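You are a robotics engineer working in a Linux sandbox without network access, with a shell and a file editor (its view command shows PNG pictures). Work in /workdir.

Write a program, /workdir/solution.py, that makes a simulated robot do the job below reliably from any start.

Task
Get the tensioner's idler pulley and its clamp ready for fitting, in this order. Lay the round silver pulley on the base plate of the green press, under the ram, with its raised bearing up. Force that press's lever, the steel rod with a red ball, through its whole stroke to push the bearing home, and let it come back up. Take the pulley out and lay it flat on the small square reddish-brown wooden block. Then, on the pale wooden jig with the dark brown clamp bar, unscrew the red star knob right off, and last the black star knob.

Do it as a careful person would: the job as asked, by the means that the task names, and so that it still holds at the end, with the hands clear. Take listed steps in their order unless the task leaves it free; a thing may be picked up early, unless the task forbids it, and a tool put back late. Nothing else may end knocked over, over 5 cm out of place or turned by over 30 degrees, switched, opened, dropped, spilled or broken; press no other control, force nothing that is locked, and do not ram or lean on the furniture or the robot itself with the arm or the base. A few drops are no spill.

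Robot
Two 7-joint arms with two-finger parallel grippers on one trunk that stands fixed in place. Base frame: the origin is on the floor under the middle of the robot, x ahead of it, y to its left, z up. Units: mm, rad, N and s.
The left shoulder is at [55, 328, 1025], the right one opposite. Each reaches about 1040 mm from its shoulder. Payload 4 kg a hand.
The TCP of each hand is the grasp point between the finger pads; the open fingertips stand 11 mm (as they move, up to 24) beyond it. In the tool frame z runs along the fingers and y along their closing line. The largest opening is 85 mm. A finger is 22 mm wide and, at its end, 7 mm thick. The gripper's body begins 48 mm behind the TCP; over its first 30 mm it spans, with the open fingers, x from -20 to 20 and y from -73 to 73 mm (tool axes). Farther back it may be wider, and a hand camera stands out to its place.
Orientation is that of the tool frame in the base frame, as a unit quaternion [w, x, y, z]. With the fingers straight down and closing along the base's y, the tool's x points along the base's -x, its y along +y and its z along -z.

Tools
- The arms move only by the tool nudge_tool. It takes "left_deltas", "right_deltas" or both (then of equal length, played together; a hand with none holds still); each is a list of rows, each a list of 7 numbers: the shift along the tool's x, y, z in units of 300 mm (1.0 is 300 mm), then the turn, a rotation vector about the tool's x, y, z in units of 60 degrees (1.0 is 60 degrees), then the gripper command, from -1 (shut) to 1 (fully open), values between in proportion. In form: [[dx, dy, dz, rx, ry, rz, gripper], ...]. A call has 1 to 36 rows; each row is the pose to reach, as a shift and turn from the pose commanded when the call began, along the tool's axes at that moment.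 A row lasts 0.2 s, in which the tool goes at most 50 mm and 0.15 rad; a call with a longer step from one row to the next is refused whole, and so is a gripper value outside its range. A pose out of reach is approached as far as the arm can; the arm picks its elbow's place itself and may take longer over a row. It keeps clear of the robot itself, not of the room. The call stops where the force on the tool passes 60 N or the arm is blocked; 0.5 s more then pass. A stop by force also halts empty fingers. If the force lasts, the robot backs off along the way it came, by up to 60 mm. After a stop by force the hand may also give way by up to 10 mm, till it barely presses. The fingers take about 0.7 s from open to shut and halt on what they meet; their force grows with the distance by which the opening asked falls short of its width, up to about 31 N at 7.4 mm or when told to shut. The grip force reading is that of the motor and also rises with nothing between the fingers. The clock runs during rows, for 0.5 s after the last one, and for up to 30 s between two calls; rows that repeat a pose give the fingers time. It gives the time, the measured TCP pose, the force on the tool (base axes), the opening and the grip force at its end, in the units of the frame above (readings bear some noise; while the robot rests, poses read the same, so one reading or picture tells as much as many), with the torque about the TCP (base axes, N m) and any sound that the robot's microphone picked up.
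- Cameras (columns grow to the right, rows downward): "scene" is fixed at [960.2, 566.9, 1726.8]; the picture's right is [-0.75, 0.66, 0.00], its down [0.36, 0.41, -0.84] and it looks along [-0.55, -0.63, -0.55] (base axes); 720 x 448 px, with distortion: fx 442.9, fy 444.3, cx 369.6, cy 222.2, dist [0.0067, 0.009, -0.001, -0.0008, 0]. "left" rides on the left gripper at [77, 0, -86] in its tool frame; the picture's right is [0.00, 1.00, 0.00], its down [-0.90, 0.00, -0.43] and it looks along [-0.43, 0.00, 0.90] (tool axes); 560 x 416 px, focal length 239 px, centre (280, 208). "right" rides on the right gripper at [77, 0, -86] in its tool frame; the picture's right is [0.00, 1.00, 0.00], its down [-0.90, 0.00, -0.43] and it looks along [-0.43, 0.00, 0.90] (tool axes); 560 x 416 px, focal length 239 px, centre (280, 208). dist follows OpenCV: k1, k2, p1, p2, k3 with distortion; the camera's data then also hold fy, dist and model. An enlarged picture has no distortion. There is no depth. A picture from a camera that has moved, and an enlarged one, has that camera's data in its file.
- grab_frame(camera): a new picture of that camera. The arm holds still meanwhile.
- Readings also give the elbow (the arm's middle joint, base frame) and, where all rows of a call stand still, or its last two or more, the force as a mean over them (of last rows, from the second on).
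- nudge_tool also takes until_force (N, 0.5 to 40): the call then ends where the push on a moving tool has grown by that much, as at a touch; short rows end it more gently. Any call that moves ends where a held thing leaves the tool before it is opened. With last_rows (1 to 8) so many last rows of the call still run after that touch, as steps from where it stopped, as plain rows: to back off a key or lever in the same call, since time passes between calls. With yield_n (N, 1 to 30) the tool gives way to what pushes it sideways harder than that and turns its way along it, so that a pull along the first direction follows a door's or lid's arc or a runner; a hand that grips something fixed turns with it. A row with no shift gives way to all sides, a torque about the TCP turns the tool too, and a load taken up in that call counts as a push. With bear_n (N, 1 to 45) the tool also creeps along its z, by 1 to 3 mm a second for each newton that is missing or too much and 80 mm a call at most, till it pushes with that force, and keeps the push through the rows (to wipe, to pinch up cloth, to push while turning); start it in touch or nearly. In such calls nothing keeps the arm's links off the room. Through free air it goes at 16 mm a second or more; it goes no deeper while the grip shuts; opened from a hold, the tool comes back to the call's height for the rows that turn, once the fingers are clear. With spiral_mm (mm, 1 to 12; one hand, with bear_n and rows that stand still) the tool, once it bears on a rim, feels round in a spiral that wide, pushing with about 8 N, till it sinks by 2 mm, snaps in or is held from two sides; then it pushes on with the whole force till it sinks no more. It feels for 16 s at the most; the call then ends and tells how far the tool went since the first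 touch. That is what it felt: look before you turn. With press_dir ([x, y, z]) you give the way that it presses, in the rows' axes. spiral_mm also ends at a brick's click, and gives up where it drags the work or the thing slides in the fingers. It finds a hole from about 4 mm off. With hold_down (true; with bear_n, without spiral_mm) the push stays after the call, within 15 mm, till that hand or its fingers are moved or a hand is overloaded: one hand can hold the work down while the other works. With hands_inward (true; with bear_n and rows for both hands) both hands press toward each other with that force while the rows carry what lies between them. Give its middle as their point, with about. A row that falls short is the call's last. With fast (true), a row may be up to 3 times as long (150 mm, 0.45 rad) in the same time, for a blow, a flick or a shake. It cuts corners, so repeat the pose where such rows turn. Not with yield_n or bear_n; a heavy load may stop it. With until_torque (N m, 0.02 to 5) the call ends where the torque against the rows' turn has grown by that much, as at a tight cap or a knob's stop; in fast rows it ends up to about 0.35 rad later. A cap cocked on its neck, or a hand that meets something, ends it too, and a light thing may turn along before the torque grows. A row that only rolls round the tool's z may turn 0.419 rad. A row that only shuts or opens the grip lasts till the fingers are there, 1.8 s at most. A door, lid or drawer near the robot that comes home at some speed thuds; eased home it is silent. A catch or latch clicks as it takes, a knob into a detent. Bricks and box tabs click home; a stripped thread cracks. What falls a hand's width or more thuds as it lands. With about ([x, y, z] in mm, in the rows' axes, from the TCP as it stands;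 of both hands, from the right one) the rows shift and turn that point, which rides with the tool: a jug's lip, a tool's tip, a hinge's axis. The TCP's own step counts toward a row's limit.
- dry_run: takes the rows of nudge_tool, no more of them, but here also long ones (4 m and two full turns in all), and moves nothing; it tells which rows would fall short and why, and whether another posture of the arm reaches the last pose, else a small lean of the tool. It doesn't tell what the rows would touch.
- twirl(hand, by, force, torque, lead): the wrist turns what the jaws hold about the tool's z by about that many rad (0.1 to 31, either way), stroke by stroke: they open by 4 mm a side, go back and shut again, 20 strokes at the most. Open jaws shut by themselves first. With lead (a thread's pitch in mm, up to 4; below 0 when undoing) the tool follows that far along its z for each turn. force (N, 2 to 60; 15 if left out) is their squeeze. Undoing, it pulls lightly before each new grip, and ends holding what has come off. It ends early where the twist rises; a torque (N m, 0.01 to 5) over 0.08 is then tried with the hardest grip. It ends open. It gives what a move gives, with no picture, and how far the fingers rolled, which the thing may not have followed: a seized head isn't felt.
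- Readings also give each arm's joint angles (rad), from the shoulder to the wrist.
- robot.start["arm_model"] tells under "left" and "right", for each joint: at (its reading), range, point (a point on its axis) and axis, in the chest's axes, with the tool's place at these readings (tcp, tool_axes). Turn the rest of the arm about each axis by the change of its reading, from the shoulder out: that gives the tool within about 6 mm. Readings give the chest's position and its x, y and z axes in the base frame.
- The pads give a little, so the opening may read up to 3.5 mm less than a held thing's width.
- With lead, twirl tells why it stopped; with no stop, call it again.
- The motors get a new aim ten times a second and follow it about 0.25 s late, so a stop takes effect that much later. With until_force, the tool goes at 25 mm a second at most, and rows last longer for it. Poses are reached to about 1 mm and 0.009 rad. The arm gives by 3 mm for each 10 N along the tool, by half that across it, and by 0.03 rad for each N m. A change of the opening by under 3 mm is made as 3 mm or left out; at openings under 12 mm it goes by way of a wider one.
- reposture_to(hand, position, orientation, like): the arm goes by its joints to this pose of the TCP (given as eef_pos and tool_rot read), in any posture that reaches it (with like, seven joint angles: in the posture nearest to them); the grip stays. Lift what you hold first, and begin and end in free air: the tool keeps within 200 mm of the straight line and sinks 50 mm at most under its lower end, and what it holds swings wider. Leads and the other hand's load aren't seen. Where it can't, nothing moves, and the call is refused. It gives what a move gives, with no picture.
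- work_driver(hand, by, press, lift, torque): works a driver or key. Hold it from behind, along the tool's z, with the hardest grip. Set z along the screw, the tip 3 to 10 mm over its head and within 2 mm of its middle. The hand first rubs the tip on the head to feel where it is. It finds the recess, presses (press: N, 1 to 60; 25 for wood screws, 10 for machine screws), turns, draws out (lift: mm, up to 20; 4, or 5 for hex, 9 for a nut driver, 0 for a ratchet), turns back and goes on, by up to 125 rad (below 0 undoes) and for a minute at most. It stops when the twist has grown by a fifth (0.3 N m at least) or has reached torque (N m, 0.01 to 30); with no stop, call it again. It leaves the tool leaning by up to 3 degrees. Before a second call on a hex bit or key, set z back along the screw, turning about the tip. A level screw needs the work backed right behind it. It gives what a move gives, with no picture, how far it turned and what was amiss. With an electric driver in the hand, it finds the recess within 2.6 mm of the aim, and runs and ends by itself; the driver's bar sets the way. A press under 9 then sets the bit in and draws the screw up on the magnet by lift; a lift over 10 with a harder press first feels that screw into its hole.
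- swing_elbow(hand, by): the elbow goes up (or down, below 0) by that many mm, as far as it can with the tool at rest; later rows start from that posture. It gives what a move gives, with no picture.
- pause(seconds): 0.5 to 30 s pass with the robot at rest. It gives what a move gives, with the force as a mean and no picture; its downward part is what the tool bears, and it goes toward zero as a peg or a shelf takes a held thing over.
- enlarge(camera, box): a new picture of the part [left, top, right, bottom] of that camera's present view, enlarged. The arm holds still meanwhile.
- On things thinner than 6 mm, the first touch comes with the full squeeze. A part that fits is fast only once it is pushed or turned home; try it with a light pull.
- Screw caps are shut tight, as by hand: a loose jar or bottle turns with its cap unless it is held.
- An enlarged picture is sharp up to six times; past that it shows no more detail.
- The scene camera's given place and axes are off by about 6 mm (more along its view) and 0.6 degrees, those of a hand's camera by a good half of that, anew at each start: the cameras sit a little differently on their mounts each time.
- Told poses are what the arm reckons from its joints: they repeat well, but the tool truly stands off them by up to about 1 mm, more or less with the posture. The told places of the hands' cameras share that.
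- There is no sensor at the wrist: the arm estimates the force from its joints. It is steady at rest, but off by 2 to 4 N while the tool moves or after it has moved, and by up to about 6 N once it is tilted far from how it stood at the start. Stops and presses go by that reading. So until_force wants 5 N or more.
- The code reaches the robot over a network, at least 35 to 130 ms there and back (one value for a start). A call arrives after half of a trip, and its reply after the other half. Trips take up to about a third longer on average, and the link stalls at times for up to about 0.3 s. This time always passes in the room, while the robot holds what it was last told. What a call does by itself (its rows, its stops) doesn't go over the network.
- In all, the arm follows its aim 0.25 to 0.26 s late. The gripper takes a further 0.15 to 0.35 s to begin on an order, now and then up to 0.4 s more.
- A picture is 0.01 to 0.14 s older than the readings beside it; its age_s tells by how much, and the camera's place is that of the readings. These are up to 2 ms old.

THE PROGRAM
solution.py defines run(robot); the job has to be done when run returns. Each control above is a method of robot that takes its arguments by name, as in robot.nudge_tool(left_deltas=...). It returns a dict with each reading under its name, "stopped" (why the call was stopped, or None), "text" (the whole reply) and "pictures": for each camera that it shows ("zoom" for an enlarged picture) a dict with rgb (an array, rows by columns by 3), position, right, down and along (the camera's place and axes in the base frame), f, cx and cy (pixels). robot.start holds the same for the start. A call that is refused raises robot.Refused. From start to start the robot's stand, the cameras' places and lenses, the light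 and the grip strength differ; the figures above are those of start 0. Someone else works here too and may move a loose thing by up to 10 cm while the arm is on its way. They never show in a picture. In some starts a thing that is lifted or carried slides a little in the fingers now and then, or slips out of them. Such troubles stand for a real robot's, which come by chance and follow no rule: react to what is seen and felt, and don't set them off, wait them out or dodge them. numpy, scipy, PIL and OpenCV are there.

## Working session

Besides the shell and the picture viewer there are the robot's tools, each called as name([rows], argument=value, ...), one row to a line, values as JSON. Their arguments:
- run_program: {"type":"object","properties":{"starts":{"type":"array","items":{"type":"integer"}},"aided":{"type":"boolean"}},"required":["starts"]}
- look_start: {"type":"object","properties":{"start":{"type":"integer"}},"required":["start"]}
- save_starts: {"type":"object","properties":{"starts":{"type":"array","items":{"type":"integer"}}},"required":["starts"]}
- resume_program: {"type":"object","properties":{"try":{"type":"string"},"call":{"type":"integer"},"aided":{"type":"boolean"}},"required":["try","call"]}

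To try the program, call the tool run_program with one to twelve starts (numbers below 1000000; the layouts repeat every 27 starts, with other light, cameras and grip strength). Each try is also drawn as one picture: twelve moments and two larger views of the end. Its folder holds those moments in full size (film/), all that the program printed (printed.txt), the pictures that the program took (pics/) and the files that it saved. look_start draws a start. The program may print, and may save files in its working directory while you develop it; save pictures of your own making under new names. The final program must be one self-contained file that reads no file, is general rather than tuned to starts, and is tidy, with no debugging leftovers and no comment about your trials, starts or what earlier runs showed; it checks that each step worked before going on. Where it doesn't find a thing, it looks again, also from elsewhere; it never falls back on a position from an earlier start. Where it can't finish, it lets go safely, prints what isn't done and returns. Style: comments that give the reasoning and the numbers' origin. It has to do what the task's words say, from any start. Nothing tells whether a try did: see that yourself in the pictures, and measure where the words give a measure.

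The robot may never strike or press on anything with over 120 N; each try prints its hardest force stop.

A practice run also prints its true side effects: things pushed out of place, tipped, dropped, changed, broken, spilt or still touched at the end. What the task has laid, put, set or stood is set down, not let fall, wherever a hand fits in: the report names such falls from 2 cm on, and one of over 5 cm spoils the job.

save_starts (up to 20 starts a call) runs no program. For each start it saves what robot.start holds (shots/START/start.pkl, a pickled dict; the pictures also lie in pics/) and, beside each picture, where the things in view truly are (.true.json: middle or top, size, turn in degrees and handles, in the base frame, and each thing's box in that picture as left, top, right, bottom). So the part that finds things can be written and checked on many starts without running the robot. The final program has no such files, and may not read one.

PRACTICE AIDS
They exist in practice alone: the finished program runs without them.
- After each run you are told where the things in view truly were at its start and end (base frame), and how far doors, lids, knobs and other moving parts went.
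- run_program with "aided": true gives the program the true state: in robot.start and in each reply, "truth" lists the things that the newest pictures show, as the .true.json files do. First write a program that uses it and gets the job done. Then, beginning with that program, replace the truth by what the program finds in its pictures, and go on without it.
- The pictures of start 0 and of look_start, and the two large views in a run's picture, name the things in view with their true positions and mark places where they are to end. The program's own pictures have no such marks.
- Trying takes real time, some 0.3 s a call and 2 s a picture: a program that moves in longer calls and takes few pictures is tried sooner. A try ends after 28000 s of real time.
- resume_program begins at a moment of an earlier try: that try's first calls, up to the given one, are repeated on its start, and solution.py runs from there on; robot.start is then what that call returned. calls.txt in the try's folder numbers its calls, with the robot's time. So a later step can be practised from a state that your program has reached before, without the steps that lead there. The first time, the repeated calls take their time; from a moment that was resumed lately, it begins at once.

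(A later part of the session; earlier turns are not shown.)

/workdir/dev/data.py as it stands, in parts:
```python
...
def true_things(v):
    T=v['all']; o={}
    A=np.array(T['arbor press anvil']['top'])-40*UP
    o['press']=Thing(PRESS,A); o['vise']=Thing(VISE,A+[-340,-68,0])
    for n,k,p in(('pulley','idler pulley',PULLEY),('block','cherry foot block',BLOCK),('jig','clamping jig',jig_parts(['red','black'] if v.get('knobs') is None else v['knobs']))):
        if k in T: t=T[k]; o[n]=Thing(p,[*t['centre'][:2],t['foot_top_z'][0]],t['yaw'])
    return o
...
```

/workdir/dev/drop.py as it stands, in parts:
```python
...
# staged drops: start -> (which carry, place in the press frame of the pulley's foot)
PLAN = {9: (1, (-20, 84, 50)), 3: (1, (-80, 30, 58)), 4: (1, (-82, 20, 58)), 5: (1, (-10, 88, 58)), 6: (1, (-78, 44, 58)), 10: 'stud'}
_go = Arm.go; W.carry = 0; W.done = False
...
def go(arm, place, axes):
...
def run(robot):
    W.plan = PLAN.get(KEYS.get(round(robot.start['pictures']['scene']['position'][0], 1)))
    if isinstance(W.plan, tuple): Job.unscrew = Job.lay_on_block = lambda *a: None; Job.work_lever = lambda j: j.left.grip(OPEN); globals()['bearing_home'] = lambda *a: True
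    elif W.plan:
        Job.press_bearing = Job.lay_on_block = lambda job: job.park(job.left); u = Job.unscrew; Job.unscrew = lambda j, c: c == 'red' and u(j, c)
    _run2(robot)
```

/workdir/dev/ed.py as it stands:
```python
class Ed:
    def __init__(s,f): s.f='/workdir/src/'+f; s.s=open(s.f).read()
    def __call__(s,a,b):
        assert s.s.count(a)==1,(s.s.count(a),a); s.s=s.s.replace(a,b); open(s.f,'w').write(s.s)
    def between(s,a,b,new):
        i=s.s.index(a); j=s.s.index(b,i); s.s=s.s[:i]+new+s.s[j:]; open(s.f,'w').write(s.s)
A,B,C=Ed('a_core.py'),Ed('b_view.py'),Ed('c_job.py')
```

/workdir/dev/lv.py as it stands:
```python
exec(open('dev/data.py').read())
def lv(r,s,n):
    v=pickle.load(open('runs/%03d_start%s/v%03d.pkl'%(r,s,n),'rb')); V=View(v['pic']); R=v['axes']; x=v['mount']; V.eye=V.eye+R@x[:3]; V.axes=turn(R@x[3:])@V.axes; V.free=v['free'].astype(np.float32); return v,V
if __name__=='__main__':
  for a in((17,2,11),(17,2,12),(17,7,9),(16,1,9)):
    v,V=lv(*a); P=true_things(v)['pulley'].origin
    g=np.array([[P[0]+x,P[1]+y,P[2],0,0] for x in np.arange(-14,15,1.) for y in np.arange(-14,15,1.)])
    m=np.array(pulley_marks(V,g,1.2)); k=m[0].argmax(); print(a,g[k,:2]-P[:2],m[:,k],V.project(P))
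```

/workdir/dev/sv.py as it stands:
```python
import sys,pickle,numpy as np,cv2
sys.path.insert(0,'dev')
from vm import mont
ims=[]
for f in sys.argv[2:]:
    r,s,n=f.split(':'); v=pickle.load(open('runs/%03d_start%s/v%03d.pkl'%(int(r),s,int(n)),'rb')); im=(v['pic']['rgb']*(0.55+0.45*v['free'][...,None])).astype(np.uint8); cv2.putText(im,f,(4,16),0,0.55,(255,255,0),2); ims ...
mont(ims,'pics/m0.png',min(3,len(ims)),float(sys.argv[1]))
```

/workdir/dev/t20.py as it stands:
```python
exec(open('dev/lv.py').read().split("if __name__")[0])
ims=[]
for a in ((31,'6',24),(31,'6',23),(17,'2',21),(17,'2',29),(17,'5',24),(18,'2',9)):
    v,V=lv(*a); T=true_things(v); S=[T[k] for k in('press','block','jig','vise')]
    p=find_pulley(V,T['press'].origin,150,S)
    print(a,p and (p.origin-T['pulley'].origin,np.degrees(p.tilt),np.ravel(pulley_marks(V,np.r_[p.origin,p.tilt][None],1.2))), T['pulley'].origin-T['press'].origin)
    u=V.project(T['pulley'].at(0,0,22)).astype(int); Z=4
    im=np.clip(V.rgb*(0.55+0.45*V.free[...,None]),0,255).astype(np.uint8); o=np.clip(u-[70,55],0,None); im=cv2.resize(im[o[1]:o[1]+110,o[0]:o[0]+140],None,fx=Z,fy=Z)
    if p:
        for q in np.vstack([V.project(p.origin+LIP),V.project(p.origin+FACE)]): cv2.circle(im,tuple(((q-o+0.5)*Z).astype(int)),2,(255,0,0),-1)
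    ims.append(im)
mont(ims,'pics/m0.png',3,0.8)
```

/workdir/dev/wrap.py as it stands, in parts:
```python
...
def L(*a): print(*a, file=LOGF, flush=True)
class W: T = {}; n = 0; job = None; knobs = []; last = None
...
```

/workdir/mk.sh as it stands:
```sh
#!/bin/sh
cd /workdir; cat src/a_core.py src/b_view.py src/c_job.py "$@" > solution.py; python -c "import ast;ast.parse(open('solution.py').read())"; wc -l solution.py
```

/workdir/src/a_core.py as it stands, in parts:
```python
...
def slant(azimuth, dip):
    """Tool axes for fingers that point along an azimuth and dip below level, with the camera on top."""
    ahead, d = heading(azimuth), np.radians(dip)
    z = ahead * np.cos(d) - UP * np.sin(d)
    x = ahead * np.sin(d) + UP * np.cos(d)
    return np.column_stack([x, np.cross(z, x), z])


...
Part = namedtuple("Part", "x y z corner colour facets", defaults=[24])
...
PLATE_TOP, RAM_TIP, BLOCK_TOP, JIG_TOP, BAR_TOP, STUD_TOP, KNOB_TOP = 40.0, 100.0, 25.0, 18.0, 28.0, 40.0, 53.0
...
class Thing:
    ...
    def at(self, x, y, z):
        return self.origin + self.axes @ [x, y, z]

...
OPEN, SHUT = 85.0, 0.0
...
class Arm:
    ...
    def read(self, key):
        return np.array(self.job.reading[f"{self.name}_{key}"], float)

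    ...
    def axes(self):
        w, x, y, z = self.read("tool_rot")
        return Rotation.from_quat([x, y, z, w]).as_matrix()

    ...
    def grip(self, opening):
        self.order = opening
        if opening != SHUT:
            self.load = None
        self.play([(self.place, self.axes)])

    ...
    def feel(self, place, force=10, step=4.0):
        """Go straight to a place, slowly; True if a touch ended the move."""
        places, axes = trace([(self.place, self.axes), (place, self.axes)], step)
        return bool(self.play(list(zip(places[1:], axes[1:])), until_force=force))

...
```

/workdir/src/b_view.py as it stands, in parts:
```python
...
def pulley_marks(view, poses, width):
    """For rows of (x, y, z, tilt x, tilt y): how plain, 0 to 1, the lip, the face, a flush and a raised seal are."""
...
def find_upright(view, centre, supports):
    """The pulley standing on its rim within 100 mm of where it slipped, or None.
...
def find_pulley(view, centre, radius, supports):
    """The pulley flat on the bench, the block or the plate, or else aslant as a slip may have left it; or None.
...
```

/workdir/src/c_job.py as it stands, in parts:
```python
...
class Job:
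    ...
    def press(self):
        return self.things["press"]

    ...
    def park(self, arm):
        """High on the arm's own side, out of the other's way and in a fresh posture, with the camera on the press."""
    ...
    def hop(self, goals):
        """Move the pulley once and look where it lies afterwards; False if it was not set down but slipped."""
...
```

View /workdir/pics/m0.png

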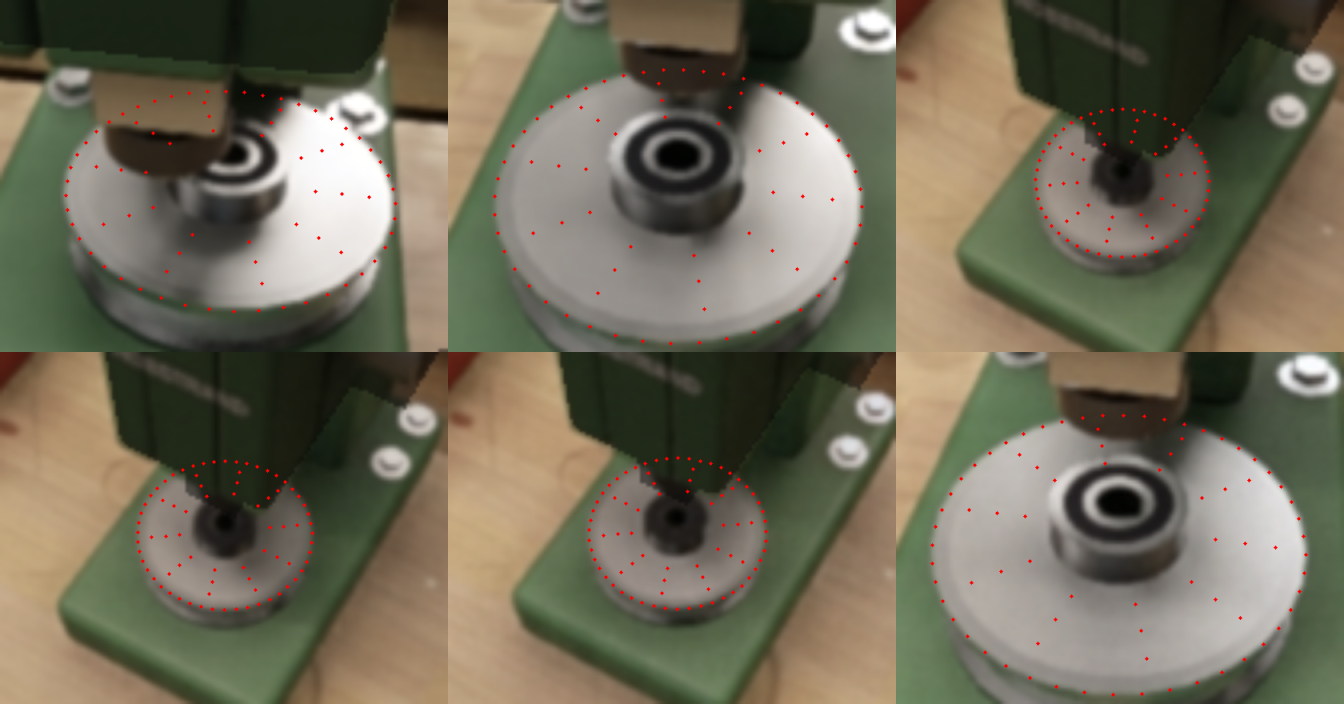

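```bash
cd /workdir && python - <<'EOF'
exec(open('/workdir/dev/ed.py').read())
A('''         Part((-12, 12), (-12, 12), (RAM_TIP, 330), 0, None),''','''         Part((-12, 12), (-12, 12), (RAM_TIP, 134), 0, None),
         Part((-12, 12), (-12, 12), (245, 330), 0, None),''')
A("# The press: plate, column, head, bolts, ram and the lever's hub.","# The press: plate, column, head, bolts, the ram's two ends and the lever's hub.")
EOF
python dev/t20.py; time python dev/t13.py '031_*' '029_*' '030_*' '017_*' '018_*' | cut -c1-100 | tail -50
```

```text
(31, '6', 24) (array([-0.25,  0.5 ,  0.  ]), array([0., 0.]), array([0.74, 0.8 , 0.29, 1.  ], dtype=float32)) [-11. -34.  40.]
(31, '6', 23) (array([-1.,  0.,  0.]), array([0., 0.]), array([0.77, 0.9 , 0.61, 0.85], dtype=float32)) [ 1.  0. 40.]
(17, '2', 21) (array([ 0.75, -0.25,  0.  ]), array([0., 0.]), array([0.7 , 0.95, 0.64, 0.52], dtype=float32)) [ 0. -1. 40.]
(17, '2', 29) (array([0.75, 0.25, 0.  ]), array([0., 0.]), array([0.71, 0.95, 0.64, 0.49], dtype=float32)) [ 0. -2. 40.]
(17, '5', 24) (array([-1.5, -1.5,  0. ]), array([0., 0.]), array([0.68, 0.93, 0.65, 0.55], dtype=float32)) [ 0.  4. 40.]
(18, '2', 9) (array([ 0.75, -0.5 ,  0.  ]), array([0., 0.]), array([0.78, 0.93, 0.55, 1.  ], dtype=float32)) [ 0.  0. 40.]
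FP (17, '5', 1) [-68. -45.  37.] True
FP (18, '4', 2) [-66. -43.  37.] True
FP (18, '4', 30) [-36.  56.  37.] True
FP (18, '4', 30) [-36.  56.  37.] True
FP (29, '4', 1) [-64.   8.  37.] True
FP (29, '4', 1) [-64.   8.  37.] True
FP (30, '4', 2) [-66. -41.  37.] True
FP (30, '5', 1) [-70. -23.  37.] True
FP (30, '5', 1) [-69. -46.  37.] True
FP (30, '6', 2) [-66. -54.  37.] True
FP (31, '4', 2) [-70. -44.  37.] True
FP (31, '6', 1) [-63. -18.  37.] True
FP (31, '6', 1) [-63. -18.  37.] True
(18, '17', 21) True 0 (array([-6.,  9., -5.]), np.float64(13.0)) 2.1
(18, '3', 16) True 90 (array([-6., 18.,  0.]), np.float64(90.0)) 1.9
(29, '3', 7) True 90 None 2.5
(29, '3', 9) True 90 None 2.5
(30, '3', 6) True 90 (array([-6., 22.,  0.]), np.float64(90.0)) 1.9
(30, '3', 7) True 90 (array([-6., 24.,  0.]), np.float64(90.0)) 1.6
(30, '3', 8) True 90 (array([-6., 21.,  0.]), np.float64(90.0)) 1.7
(30, '4', 7) True 90 (array([-8., 37.,  0.]), np.float64(90.0)) 2.4
(30, '4', 8) True 90 (array([-8., 36.,  0.]), np.float64(90.0)) 2.1
(30, '4', 9) True 90 (array([-8., 36.,  0.]), np.float64(90.0)) 2.0
(30, '6', 7) True 90 (array([-4., 20.,  0.]), np.float64(90.0)) 1.9
(30, '6', 12) True 46 (array([-3., 35., 14.]), np.float64(45.0)) 1.7
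(31, '3', 9) True 44 None 1.2
(31, '3', 10) True 45 None 1.3
(31, '3', 11) True 42 (array([ 3., -0., -4.]), np.float64(33.0)) 1.3
(31, '4', 7) True 41 None 1.6
(31, '4', 8) True 40 None 1.5
(31, '4', 9) True 48 None 1.9
(31, '4', 10) True 48 None 1.3
(31, '4', 11) True 48 None 1.5
(31, '4', 12) True 48 None 1.6
(31, '4', 13) True 46 None 1.3
(31, '4', 14) True 43 None 1.3
(31, '4', 15) True 49 None 1.3
(31, '4', 16) True 49 None 1.1
(31, '6', 6) True 46 None 1.3
(31, '6', 7) True 46 None 1.2
(31, '6', 8) True 46 None 1.1
(31, '6', 9) True 48 None 1.2
(31, '6', 10) True 48 None 1.2
(31, '6', 11) True 48 None 1.2
(31, '6', 12) True 47 None 1.3
(31, '6', 13) True 48 None 1.1
(31, '6', 14) True 49 None 1.5
(31, '6', 16) True 49 (array([-1., -0., -2.]), np.float64(44.0)) 1.4
(31, '6', 18) True 49 (array([ 0.,  0., -2.]), np.float64(44.0)) 1.6
381 417 2.6195080280303955
real	2m13.180s
user	4m11.873s
sys	0m10.485s
```

```bash
cd /workdir && cat > dev/t21.py <<'EOF'
exec(open('dev/lv.py').read().split("if __name__")[0])
if sys.argv[1]=='old': exec(open('src_bak_031/a_core.py').read()); exec(open('src_bak_031/b_view.py').read())
for a in ((18,'17',21),(31,'6',1),(30,'5',1),(18,'4',30),(30,'6',12)):
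    v,V=lv(*a); T=true_things(v); S=[T[k] for k in('press','block','jig','vise')]
    p=find_pulley(V,T['pulley'].origin+[20,20,0],150,S)
    print(a,p and (p.origin-T['pulley'].origin,np.degrees(p.tilt),np.ravel(pulley_marks(V,np.r_[p.origin,p.tilt][None],1.2))), T['pulley'].origin-T['press'].origin,[bool(find_upright(V,T['press'].at(*c,0),S)) for c in((-20,70),(-90,20))])
EOF
python dev/t21.py old; python dev/t21.py new; python dev/sv.py 0.8 18:17:21 31:6:1 30:6:12
```

```text
(18, '17', 21) (array([-3.75,  7.  , -4.75]), array([-8.77, -9.22]), array([0.62, 0.72, 0.28, 0.57], dtype=float32)) [-140.  118.   25.] [False, False]
(31, '6', 1) (array([-0.75, -0.5 ,  0.  ]), array([0., 0.]), array([0.7 , 1.  , 0.57, 0.18], dtype=float32)) [-160.  -15.    0.] [True, True]
(30, '5', 1) (array([-0.25, -2.75,  0.  ]), array([0., 0.]), array([0.71, 1.  , 0.53, 0.33], dtype=float32)) [-160.  -15.    0.] [True, True]
(18, '4', 30) (array([-1.5 ,  3.25,  0.  ]), array([0., 0.]), array([0.55, 1.  , 0.84, 0.54], dtype=float32)) [-21. 194.   0.] [True, True]
(30, '6', 12) (array([ 4.25, 32.  , 51.5 ]), array([-14.76, -42.29]), array([0.67, 0.72, 0.03, 0.27], dtype=float32)) [-86.   9. -11.] [True, True]
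(18, '17', 21) (array([-3.75,  7.  , -4.75]), array([-8.77, -9.22]), array([0.62, 0.72, 0.28, 0.57], dtype=float32)) [-140.  118.   25.] [False, False]
(31, '6', 1) (array([-0.75, -0.5 ,  0.  ]), array([0., 0.]), array([0.7 , 1.  , 0.57, 0.18], dtype=float32)) [-160.  -15.    0.] [True, True]
(30, '5', 1) (array([-0.25, -2.75,  0.  ]), array([0., 0.]), array([0.71, 1.  , 0.53, 0.33], dtype=float32)) [-160.  -15.    0.] [True, True]
(18, '4', 30) (array([-1.5 ,  3.25,  0.  ]), array([0., 0.]), array([0.55, 1.  , 0.84, 0.54], dtype=float32)) [-21. 194.   0.] [True, True]
(30, '6', 12) (array([ 4.25, 32.  , 51.5 ]), array([-14.76, -42.29]), array([0.67, 0.72, 0.03, 0.27], dtype=float32)) [-86.   9. -11.] [True, True]
```

View /workdir/pics/m0.png

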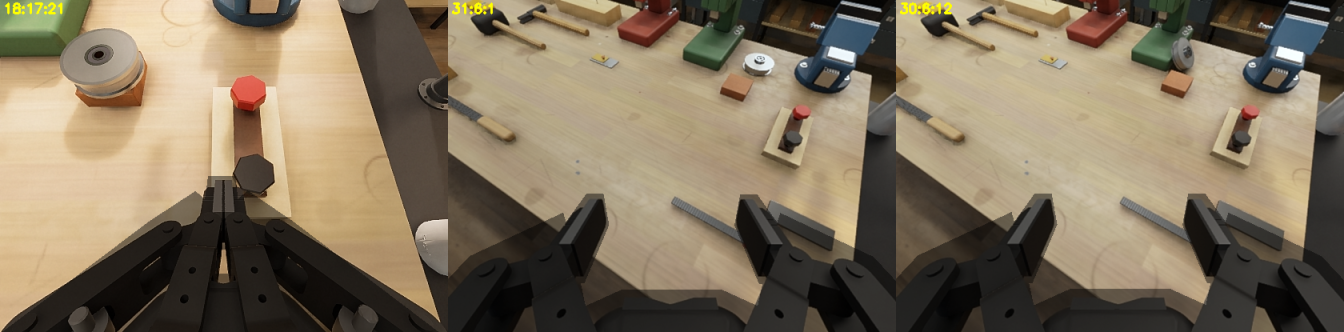

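```bash
cd /workdir && python - <<'EOF'
s=open('dev/drop.py').read()
s=s.replace("PLAN = {9: (1, (-20, 84, 50)), 3: (1, (-80, 30, 58)), 4: (1, (-82, 20, 58)), 5: (1, (-10, 88, 58)), 6: (1, (-78, 44, 58)), 10: 'stud'}",
"PLAN = {9: (1, (-20, 84, 50)), 3: (1, (-80, 30, 58)), 4: (1, (-82, 20, 58)), 5: (1, (-10, 88, 58)), 6: (1, (-78, 44, 58)), 10: 'stud', 7: [0, -35], 8: [20, -33], 12: 'off'}")
s=s.replace("    if isinstance(W.plan, tuple): Job.unscrew = Job.lay_on_block =","""    if isinstance(W.plan, list):
        wl = Job.work_lever; Job.unscrew = lambda *a: None
        def shove(job):
            wl(job)
            if W.done: return
            W.done = True; arm = job.left; axes = slant(job.inward + 10, 15); arm.grip(SHUT); d = np.r_[W.plan, 0.]; d /= np.linalg.norm(d)
            a, b = job.press.at(0, 0, 56) - 60 * d - 24 * axes[:, 2], job.press.at(*W.plan, 56) - 43 * d - 24 * axes[:, 2]
            arm.go(a, axes); arm.feel(b, 25); arm.feel(a, 25); arm.grip(OPEN); job.park(arm); L('STAGED SHOVE')
        Job.work_lever = shove
    elif W.plan == 'off':
        Job.press_bearing = lambda j: None
        def off(job, c):
            if c == 'red':
                old = job.things['pulley']; job.hop([job.press.at(-60, 170, 0)]); job.park(job.left); job.things['pulley'] = old; L('STAGED OFF')
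        Job.unscrew = off
    elif isinstance(W.plan, tuple): Job.unscrew = Job.lay_on_block = Job.check_block =""")
open('dev/drop.py','w').write(s)
EOF
./mk.sh dev/wrap.py dev/drop.py
```

```text
1587 solution.py
```

run_program(starts=[7,8,12,4,6], aided=true)

```text
start 7: the program ran to its end; ended at 295 s after 141 calls; force stops 0; side effects: none; picture: runs/032_start7/film.png
truly, at the start (base frame, mm): idler pulley middle [570.0, -25.0, 911.0], turned 0.0 degrees; arbor press anvil top [730.0, -10.0, 940.0], turned 180.0 degrees; arbor press lever middle [680.0, -79.0, 1191.0], turned to -0.0 degrees (shut 0.0, open 115.0); cherry foot block middle [590.0, 110.0, 912.0], turned 0.0 degrees; clamping jig middle [420.0, 210.0, 920.0], turned 90.0 degrees; vise handle middle [390.0, -256.0, 950.0], turned to 0.0 degrees (shut 0.0, open 4080.0); star knob middle [420.0, 256.0, 941.0], turned 90.0 degrees; steel flat bar middle [350.0, 410.0, 904.0], turned 0.0 degrees; vise jaw middle [390.0, -161.0, 963.0], slid to 0.0 (shut 0.0, open 68.0); jig clamp bar middle [420.0, 210.0, 923.0], turned 90.0 degrees; star knob middle [420.0, 166.0, 941.0], turned 90.0 degrees; mill file middle [450.0, 490.0, 911.0], turned 0.0 degrees; pulley bearing middle [570.0, -25.0, 926.0], slid to 0.0 (shut 0.0, open 10.0)
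truly, at the end (base frame, mm): idler pulley middle [590.0, 109.0, 936.0], turned -12.0 degrees; arbor press anvil top [730.0, -10.0, 940.0], turned 180.0 degrees; arbor press lever middle [680.0, -79.0, 1191.0], turned to -0.0 degrees (shut 0.0, open 115.0); cherry foot block middle [590.0, 110.0, 912.0], turned 0.0 degrees; clamping jig middle [420.0, 210.0, 920.0], turned 90.0 degrees; mill file middle [450.0, 490.0, 911.0], turned 0.0 degrees; star knob middle [420.0, 256.0, 941.0], turned 90.0 degrees; steel flat bar middle [350.0, 410.0, 904.0], turned 0.0 degrees; vise handle middle [390.0, -256.0, 950.0], turned to 0.0 degrees (shut 0.0, open 4080.0); jig clamp bar middle [420.0, 210.0, 923.0], turned 90.0 degrees; vise jaw middle [390.0, -161.0, 963.0], slid to 0.0 (shut 0.0, open 68.0); star knob middle [420.0, 166.0, 941.0], turned 90.0 degrees; pulley bearing middle [590.0, 109.0, 941.0], slid to 10.0 (shut 0.0, open 10.0)
truly, parts that move: arbor press lever turns from 0 (shut) to 115 (open) degrees: -0 at the start, -0 to 109.2 on the way, -0 at the end; vise handle turns from 0 (shut) to 4080 (open) degrees: 0 at the start, 0 to 0 on the way, 0 at the end; vise jaw slides from 0 (shut) to 68 (open) mm: 0 at the start, 0 to 0 on the way, 0 at the end; pulley bearing slides from 0 (shut) to 10 (open) mm: 0 at the start, 0 to 10 on the way, 10 at the end; arbor press ram slides from 0 (shut) to 40 (open) mm: -0 at the start, -0 to 38.1 on the way, 0 at the end; island bench top left drawer slides from 0 (shut) to 370 (open) mm: 0 at the start, 0 to 0 on the way, 0 at the end; copper rivet slides from 0 (shut) to 5 (open) mm: 0 at the start, 0 to 0 on the way, 0 at the end; rivet press ram slides from 0 (shut) to 32 (open) mm: -0 at the start, -0 to -0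 on the way, -0 at the end
pressing the bearing home: the bearing is not seen to be home
Done.

start 8: the program ran to its end; ended at 196 s after 92 calls; force stops 0; side effects: none; picture: runs/032_start8/film.png
truly, at the start (base frame, mm): idler pulley middle [520.0, -175.0, 911.0], turned 0.0 degrees; arbor press anvil top [680.0, -160.0, 940.0], turned 180.0 degrees; arbor press lever middle [630.0, -229.0, 1191.0], turned to -0.0 degrees (shut 0.0, open 115.0); cherry foot block middle [540.0, -40.0, 912.0], turned 0.0 degrees; clamping jig middle [370.0, 60.0, 920.0], turned 90.0 degrees; vise jaw middle [340.0, -311.0, 963.0], slid to 0.0 (shut 0.0, open 68.0); vise handle middle [340.0, -406.0, 950.0], turned to 0.0 degrees (shut 0.0, open 4080.0); mill file middle [400.0, 340.0, 911.0], turned 0.0 degrees; steel flat bar middle [300.0, 260.0, 904.0], turned 0.0 degrees; star knob middle [370.0, 106.0, 941.0], turned 90.0 degrees; pulley bearing middle [520.0, -175.0, 926.0], slid to 0.0 (shut 0.0, open 10.0); jig clamp bar middle [370.0, 60.0, 923.0], turned 90.0 degrees; arbor press ram middle [680.0, -160.0, 1117.0], slid to -0.0 (shut 0.0, open 40.0); star knob middle [370.0, 16.0, 941.0], turned 90.0 degrees
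truly, at the end (base frame, mm): idler pulley middle [540.0, -42.0, 936.0], turned -12.0 degrees; arbor press anvil top [680.0, -160.0, 940.0], turned 180.0 degrees; arbor press lever middle [630.0, -229.0, 1191.0], turned to -0.0 degrees (shut 0.0, open 115.0); cherry foot block middle [540.0, -40.0, 912.0], turned 0.0 degrees; clamping jig middle [370.0, 60.0, 920.0], turned 90.0 degrees; vise handle middle [340.0, -406.0, 950.0], turned to 0.0 degrees (shut 0.0, open 4080.0); vise jaw middle [340.0, -311.0, 963.0], slid to 0.0 (shut 0.0, open 68.0); mill file middle [400.0, 340.0, 911.0], turned 0.0 degrees; arbor press ram middle [680.0, -160.0, 1117.0], slid to 0.0 (shut 0.0, open 40.0); steel flat bar middle [300.0, 260.0, 904.0], turned 0.0 degrees; star knob middle [370.0, 106.0, 941.0], turned 90.0 degrees
truly, parts that move: arbor press lever turns from 0 (shut) to 115 (open) degrees: -0 at the start, -0 to 109.2 on the way, -0 at the end; vise jaw slides from 0 (shut) to 68 (open) mm: 0 at the start, 0 to 0 on the way, 0 at the end; vise handle turns from 0 (shut) to 4080 (open) degrees: 0 at the start, 0 to 0 on the way, 0 at the end; pulley bearing slides from 0 (shut) to 10 (open) mm: 0 at the start, 0 to 10 on the way, 10 at the end; arbor press ram slides from 0 (shut) to 40 (open) mm: -0 at the start, -0 to 38.1 on the way, 0 at the end; island bench top left drawer slides from 0 (shut) to 370 (open) mm: 0 at the start, 0 to 0 on the way, 0 at the end; rivet press ram slides from 0 (shut) to 32 (open) mm: -0 at the start, -0 to -0 on the way, -0 at the end; rivet press lever turns from 0 (shut) to 92 (open) degrees: -0 at the start, -0 to -0 on the way, -0 at the end
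Done.

start 12: the program ran to its end; ended at 93 s after 57 calls; force stops 0; side effects: none; picture: runs/032_start12/film.png
truly, at the start (base frame, mm): idler pulley middle [570.0, -25.0, 911.0], turned 0.0 degrees; arbor press anvil top [730.0, -10.0, 940.0], turned 180.0 degrees; arbor press lever middle [680.0, -79.0, 1191.0], turned to -0.0 degrees (shut 0.0, open 115.0); cherry foot block middle [590.0, 110.0, 912.0], turned 0.0 degrees; clamping jig middle [420.0, 210.0, 920.0], turned 90.0 degrees; vise handle middle [390.0, -256.0, 950.0], turned to 0.0 degrees (shut 0.0, open 4080.0); star knob middle [420.0, 256.0, 941.0], turned 90.0 degrees; steel flat bar middle [350.0, 410.0, 904.0], turned 0.0 degrees; vise jaw middle [390.0, -161.0, 963.0], slid to 0.0 (shut 0.0, open 68.0); jig clamp bar middle [420.0, 210.0, 923.0], turned 90.0 degrees; star knob middle [420.0, 166.0, 941.0], turned 90.0 degrees; mill file middle [450.0, 490.0, 911.0], turned 0.0 degrees; pulley bearing middle [570.0, -25.0, 926.0], slid to 0.0 (shut 0.0, open 10.0)
truly, at the end (base frame, mm): idler pulley middle [591.0, 109.0, 936.0], turned -13.0 degrees; arbor press anvil top [730.0, -10.0, 940.0], turned 180.0 degrees; arbor press lever middle [680.0, -79.0, 1191.0], turned to -0.0 degrees (shut 0.0, open 115.0); cherry foot block middle [590.0, 110.0, 912.0], turned 0.0 degrees; clamping jig middle [420.0, 210.0, 920.0], turned 90.0 degrees; vise handle middle [390.0, -256.0, 950.0], turned to 0.0 degrees (shut 0.0, open 4080.0); vise jaw middle [390.0, -161.0, 963.0], slid to 0.0 (shut 0.0, open 68.0); mill file middle [450.0, 490.0, 911.0], turned 0.0 degrees; star knob middle [420.0, 256.0, 941.0], turned 90.0 degrees; steel flat bar middle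 [350.0, 410.0, 904.0], turned 0.0 degrees; jig clamp bar middle [420.0, 210.0, 923.0], turned 90.0 degrees; star knob middle [420.0, 166.0, 941.0], turned 90.0 degrees; pulley bearing middle [591.0, 109.0, 951.0], slid to 0.0 (shut 0.0, open 10.0)
truly, parts that move: arbor press lever turns from 0 (shut) to 115 (open) degrees: -0 at the start, -0 to -0 on the way, -0 at the end; vise handle turns from 0 (shut) to 4080 (open) degrees: 0 at the start, 0 to 0 on the way, 0 at the end; vise jaw slides from 0 (shut) to 68 (open) mm: 0 at the start, 0 to 0 on the way, 0 at the end; pulley bearing slides from 0 (shut) to 10 (open) mm: 0 at the start, 0 to 0 on the way, 0 at the end; arbor press ram slides from 0 (shut) to 40 (open) mm: -0 at the start, -0 to -0 on the way, -0 at the end; island bench top left drawer slides from 0 (shut) to 370 (open) mm: 0 at the start, 0 to 0 on the way, 0 at the end; rivet press ram slides from 0 (shut) to 32 (open) mm: -0 at the start, -0 to -0 on the way, -0 at the end; rivet press lever turns from 0 (shut) to 92 (open) degrees: -0 at the start, -0 to -0 on the way, -0 at the end
Done.

start 4: the program ran to its end; ended at 122 s after 63 calls; force stops 0; side effects: none; picture: runs/032_start4/film.png
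truly, at the start (base frame, mm): idler pulley middle [520.0, -175.0, 911.0], turned 0.0 degrees; arbor press anvil top [680.0, -160.0, 940.0], turned 180.0 degrees; arbor press lever middle [630.0, -229.0, 1191.0], turned to -0.0 degrees (shut 0.0, open 115.0); cherry foot block middle [540.0, -40.0, 912.0], turned 0.0 degrees; clamping jig middle [370.0, 60.0, 920.0], turned 90.0 degrees; vise jaw middle [340.0, -311.0, 963.0], slid to 0.0 (shut 0.0, open 68.0); vise handle middle [340.0, -406.0, 950.0], turned to 0.0 degrees (shut 0.0, open 4080.0); mill file middle [400.0, 340.0, 911.0], turned 0.0 degrees; steel flat bar middle [300.0, 260.0, 904.0], turned 0.0 degrees; star knob middle [370.0, 106.0, 941.0], turned 90.0 degrees; pulley bearing middle [520.0, -175.0, 926.0], slid to 0.0 (shut 0.0, open 10.0); jig clamp bar middle [370.0, 60.0, 923.0], turned 90.0 degrees; arbor press ram middle [680.0, -160.0, 1117.0], slid to -0.0 (shut 0.0, open 40.0); star knob middle [370.0, 16.0, 941.0], turned 90.0 degrees
truly, at the end (base frame, mm): idler pulley middle [679.0, -162.0, 951.0], turned 135.0 degrees; arbor press anvil top [680.0, -160.0, 940.0], turned 180.0 degrees; arbor press lever middle [630.0, -229.0, 1191.0], turned to -0.0 degrees (shut 0.0, open 115.0); cherry foot block middle [540.0, -28.0, 912.0], turned -1.0 degrees; clamping jig middle [370.0, 60.0, 920.0], turned 90.0 degrees; pulley bearing middle [679.0, -162.0, 966.0], slid to 0.0 (shut 0.0, open 10.0); arbor press ram middle [680.0, -160.0, 1117.0], slid to -0.0 (shut 0.0, open 40.0); vise jaw middle [340.0, -311.0, 963.0], slid to 0.0 (shut 0.0, open 68.0); vise handle middle [340.0, -406.0, 950.0], turned to 0.0 degrees (shut 0.0, open 4080.0); island bench top left drawer middle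 [597.0, -122.0, 784.0], slid to 0.0 (shut 0.0, open 370.0); rivet press ram middle [940.0, -160.0, 1095.0], slid to -0.0 (shut 0.0, open 32.0); rivet press lever middle [890.0, -223.0, 1148.0], turned to -0.0 degrees (shut 0.0, open 92.0); star knob middle [370.0, 16.0, 941.0], turned 90.0 degrees; island bench middle left drawer middle [597.0, -125.0, 675.0], slid to 0.0 (shut 0.0, open 370.0); jig clamp bar middle [370.0, 60.0, 923.0], turned 90.0 degrees
truly, parts that move: arbor press lever turns from 0 (shut) to 115 (open) degrees: -0 at the start, -0 to -0 on the way, -0 at the end; vise jaw slides from 0 (shut) to 68 (open) mm: 0 at the start, 0 to 0 on the way, 0 at the end; vise handle turns from 0 (shut) to 4080 (open) degrees: 0 at the start, 0 to 0 on the way, 0 at the end; pulley bearing slides from 0 (shut) to 10 (open) mm: 0 at the start, 0 to 0 on the way, 0 at the end; arbor press ram slides from 0 (shut) to 40 (open) mm: -0 at the start, -0 to -0 on the way, -0 at the end; island bench top left drawer slides from 0 (shut) to 370 (open) mm: 0 at the start, 0 to 0 on the way, 0 at the end; rivet press ram slides from 0 (shut) to 32 (open) mm: -0 at the start, -0 to -0 on the way, -0 at the end; rivet press lever turns from 0 (shut) to 92 (open) degrees: -0 at the start, -0 to -0 on the way, -0 at the end
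Done.

start 6: the program ran to its end; ended at 153 s after 80 calls; force stops 0; side effects: none; picture: runs/032_start6/film.png
truly, at the start (base frame, mm): idler pulley middle [520.0, -175.0, 911.0], turned 0.0 degrees; arbor press anvil top [680.0, -160.0, 940.0], turned 180.0 degrees; arbor press lever middle [630.0, -229.0, 1191.0], turned to -0.0 degrees (shut 0.0, open 115.0); cherry foot block middle [540.0, -40.0, 912.0], turned 0.0 degrees; clamping jig middle [370.0, 60.0, 920.0], turned 90.0 degrees; vise jaw middle [340.0, -311.0, 963.0], slid to 0.0 (shut 0.0, open 68.0); vise handle middle [340.0, -406.0, 950.0], turned to 0.0 degrees (shut 0.0, open 4080.0); mill file middle [400.0, 340.0, 911.0], turned 0.0 degrees; steel flat bar middle [300.0, 260.0, 904.0], turned 0.0 degrees; star knob middle [370.0, 106.0, 941.0], turned 90.0 degrees; pulley bearing middle [520.0, -175.0, 926.0], slid to 0.0 (shut 0.0, open 10.0); jig clamp bar middle [370.0, 60.0, 923.0], turned 90.0 degrees; arbor press ram middle [680.0, -160.0, 1117.0], slid to -0.0 (shut 0.0, open 40.0); star knob middle [370.0, 16.0, 941.0], turned 90.0 degrees
truly, at the end (base frame, mm): idler pulley middle [681.0, -160.0, 951.0], turned -71.0 degrees; arbor press anvil top [680.0, -160.0, 940.0], turned 180.0 degrees; arbor press lever middle [630.0, -229.0, 1191.0], turned to -0.0 degrees (shut 0.0, open 115.0); cherry foot block middle [541.0, -35.0, 912.0], turned 4.0 degrees; clamping jig middle [370.0, 60.0, 920.0], turned 90.0 degrees; pulley bearing middle [681.0, -160.0, 966.0], slid to 0.0 (shut 0.0, open 10.0); arbor press ram middle [680.0, -160.0, 1117.0], slid to -0.0 (shut 0.0, open 40.0); vise jaw middle [340.0, -311.0, 963.0], slid to 0.0 (shut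 0.0, open 68.0); vise handle middle [340.0, -406.0, 950.0], turned to 0.0 degrees (shut 0.0, open 4080.0); island bench top left drawer middle [597.0, -122.0, 784.0], slid to 0.0 (shut 0.0, open 370.0); rivet press ram middle [940.0, -160.0, 1095.0], slid to -0.0 (shut 0.0, open 32.0); rivet press lever middle [890.0, -223.0, 1148.0], turned to -0.0 degrees (shut 0.0, open 92.0); star knob middle [370.0, 16.0, 941.0], turned 90.0 degrees; island bench middle left drawer middle [597.0, -125.0, 675.0], slid to 0.0 (shut 0.0, open 370.0); jig clamp bar middle [370.0, 60.0, 923.0], turned 90.0 degrees; star knob middle [370.0, 106.0, 941.0], turned 90.0 degrees
truly, parts that move: arbor press lever turns from 0 (shut) to 115 (open) degrees: -0 at the start, -0 to -0 on the way, -0 at the end; vise jaw slides from 0 (shut) to 68 (open) mm: 0 at the start, 0 to 0 on the way, 0 at the end; vise handle turns from 0 (shut) to 4080 (open) degrees: 0 at the start, 0 to 0 on the way, 0 at the end; pulley bearing slides from 0 (shut) to 10 (open) mm: 0 at the start, 0 to 0 on the way, 0 at the end; arbor press ram slides from 0 (shut) to 40 (open) mm: -0 at the start, -0 to -0 on the way, -0 at the end; island bench top left drawer slides from 0 (shut) to 370 (open) mm: 0 at the start, 0 to 0 on the way, 0 at the end; rivet press ram slides from 0 (shut) to 32 (open) mm: -0 at the start, -0 to -0 on the way, -0 at the end; rivet press lever turns from 0 (shut) to 92 (open) degrees: -0 at the start, -0 to -0 on the way, -0 at the end
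Done.
```

```bash
cd /workdir && cat > dev/lg2.sh <<'EOF'
#!/bin/sh
# lg2.sh run start : events after a staged/real upset
sed -n '/STAGED\|left the tool/,$p' runs/$1_start$2/log.txt | grep 'STAGED\|TRUE\|find \|plan\|draw_out\|ease_down\|turn_over\|HELD\|REFUSED' | grep -v '>follow \|>grip ' | head -${3:-30} | sed 's/ q \[[^]]*\]//; s/stopped in row.*as was asked.*/TOUCH/; s/\.0,/,/g; s/idler pulley//; s/yaw 0 //; s/  */ /g' | cut -c1-75 | paste -sd'|' | fold -w 4000
EOF
chmod +x dev/lg2.sh; for s in 7 8 4 6; do echo "== $s"; dev/lg2.sh 032 $s 34; done
```

```text
== 7
STAGED SHOVE| TRUE [734, -40, 951.0] -13.0 0| find pulley err [-0. -0.6 0. ] tilt [0. 0.] | find pulley LOST | no plan|186 l take_pulley>draw_out>bear 23 [729 53 980] F [ 0 -1 14] g0 | TRUE [726, 30, 951.0] -12.0 0| find pulley err [0.5 0.1 0. ] tilt [0. 0.] | plan az -80 dip 20 -> [ 0. 0. 40.] az -80| find pulley err [ 0.5 -0.4 0. ] tilt [0. 0.] | TRUE [731, -10, 965.0] -13.0 4| HELD [ 0.5 -0.2 -9.7] 4| TRUE [731, -10, 951.0] -13.0 0| find pulley err [ 0. -0.4 0. ] tilt [0. 0.] | find pulley err [ 0.5 -0.7 0. ] tilt [0. 0.] | find block err [ 0.2 -0.4 0. ] tilt [0. 0.] | plan az -80 dip 20 -> [-140.6 119.3 25. ] az -80| find pulley err [ 0.3 -0.4 0. ] tilt [0. 0.] | TRUE [591, 109, 953.0] -12.0 0| HELD [-0.1 -0.7 -5.8] 0| TRUE [590, 109, 936.0] -12.0 0| find pulley err [0.5 0. 0. ] tilt [0. 0.] | find pulley err [-1. 2.8 0. ] tilt [0. 0.] 
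== 8
STAGED SHOVE| TRUE [685, -193, 951.0] -14.0 0| find pulley err [ 0.5 -1.8 0. ] tilt [0. 0.] | find block err [ 0.2 -1.2 0. ] tilt [0. 0.] | no plan|169 l take_pulley>draw_out>bear 23 [678 -98 980] F [-2 -5 15] g0 | TRUE [678, -124, 951.0] -12.0 0| find pulley err [ 0.2 -1.1 0. ] tilt [0. 0.] | plan az -80 dip 20 -> [-140.5 118.6 25. ] az -80| find pulley err [ 0.2 -1.1 0. ] tilt [0. 0.] | TRUE [540, -41, 955.0] -12.0 0| HELD [ 0. -0.2 -5. ] 0| TRUE [540, -42, 936.0] -12.0 0| find pulley err [ 0.8 -1.5 0. ] tilt [0. 0.] | find pulley err [0.3 2.3 0. ] tilt [0. 0.] 
== 4
STAGED DROP| TRUE [547, -102, 937.0] 145.0 90| TRUE cherry foot block [539, -34, 912.0] 0.0 0| find pulley LOST | find pulley LOST | find pulley LOST | find pulley LOST | find pulley LOST |64 l take_pulley>ease_down>feel 16 [558 -69 983] F [ 0 -3 0] g0 |69 l take_pulley>ease_down>feel 21 [ 552 -30 1056] F [ 0 -2 -2] g0 | TRUE [558, -114, 911.0] 146.0 0| TRUE cherry foot block [540, -28, 912.0] -1.0 0| find pulley err [-1.1 2.6 0. ] tilt [0. 0.] | plan az -70 dip 40 -> [-0.2 44. 40. ] az -80| find pulley err [-1.1 0.4 0. ] tilt [0. 0.] | TRUE [679, -115, 969.0] 136.0 0| HELD [-0.1 -1.2 -7.5] 0| TRUE [678, -115, 951.0] 136.0 0| find pulley err [-1. 2.7 0. ] tilt [0. 0.] | plan az -80 dip 20 -> [ 0. 0. 40.] az -80| find pulley err [-1.2 3. 0. ] tilt [0. 0.] | TRUE [679, -162, 970.0] 135.0 0| HELD [-0.3 -3.6 -5.2] 0| TRUE [679, -162, 951.0] 135.0 0| find pulley err [-1.3 0.8 0. ] tilt [0. 0.] | find pulley err [-1.5 0.6 0. ] tilt [0. 0.] 
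== 6
STAGED DROP| TRUE [574, -112, 937.0] -52.0 90| find pulley LOST | find pulley LOST | find pulley LOST | find pulley LOST | find pulley LOST |64 l take_pulley>ease_down>feel 15 [594 -84 982] F [-1 0 -2] g0 |69 l take_pulley>ease_down>feel 21 [ 587 -45 1055] F [ 1 0 -2] g0 | TRUE [587, -108, 932.0] -28.0 39| TRUE cherry foot block [541, -35, 912.0] 4.0 0| find pulley err [ 7.8 -1.2 24.8] tilt [ -8.7 -26.1] | plan az -20 dip 27 -> [-140. 0.2 0. ] az -80| find pulley err [ 3.5 -4. 32.5] tilt [-27.2 -26.6] | plan az -49 dip 32 -> [-140. 0.2 0. ] az -80| find pulley err [ 0.8 -6.5 31.5] tilt [-43. -7.2] | plan az -49 dip 30 -> [-140. 0.2 0. ] az -80| find pulley err [ 5.5 0.5 31. ] tilt [ 0.2 -39.1] | plan az -24 dip 19 -> [-140. 0.2 0. ] az -80| find pulley err [ 6.8 0.5 32. ] tilt [ -1.4 -39.9] | TRUE [541, -159, 929.0] -72.0 0| HELD [ 0.6 -0.4 -6.9] 0| TRUE [540, -159, 911.0] -72.0 0| find pulley err [-0. 1. 0.] tilt [0. 0.] | plan az -80 dip 40 -> [ 0.1 44. 40. ] az -80| find pulley err [-0.5 -0.5 0. ] tilt [0. 0.] | TRUE [680, -115, 968.0] -72.0 0| HELD [ 0.7 -0.1 -7.4] 0| TRUE [680, -115, 951.0] -72.0 0| find pulley err [-0.2 -0.1 0. ] tilt [0. 0.] | plan az -80 dip 20 -> [ 0. 0. 40.] az -80| find pulley err [0.2 0.7 0. ] tilt [0. 0.] | TRUE [680, -160, 968.0] -71.0 1| HELD [ 0.4 -0.9 -6.4] 1
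```

```bash
cd /workdir && ./mk.sh dev/wrap.py
```

```text
1548 solution.py
```

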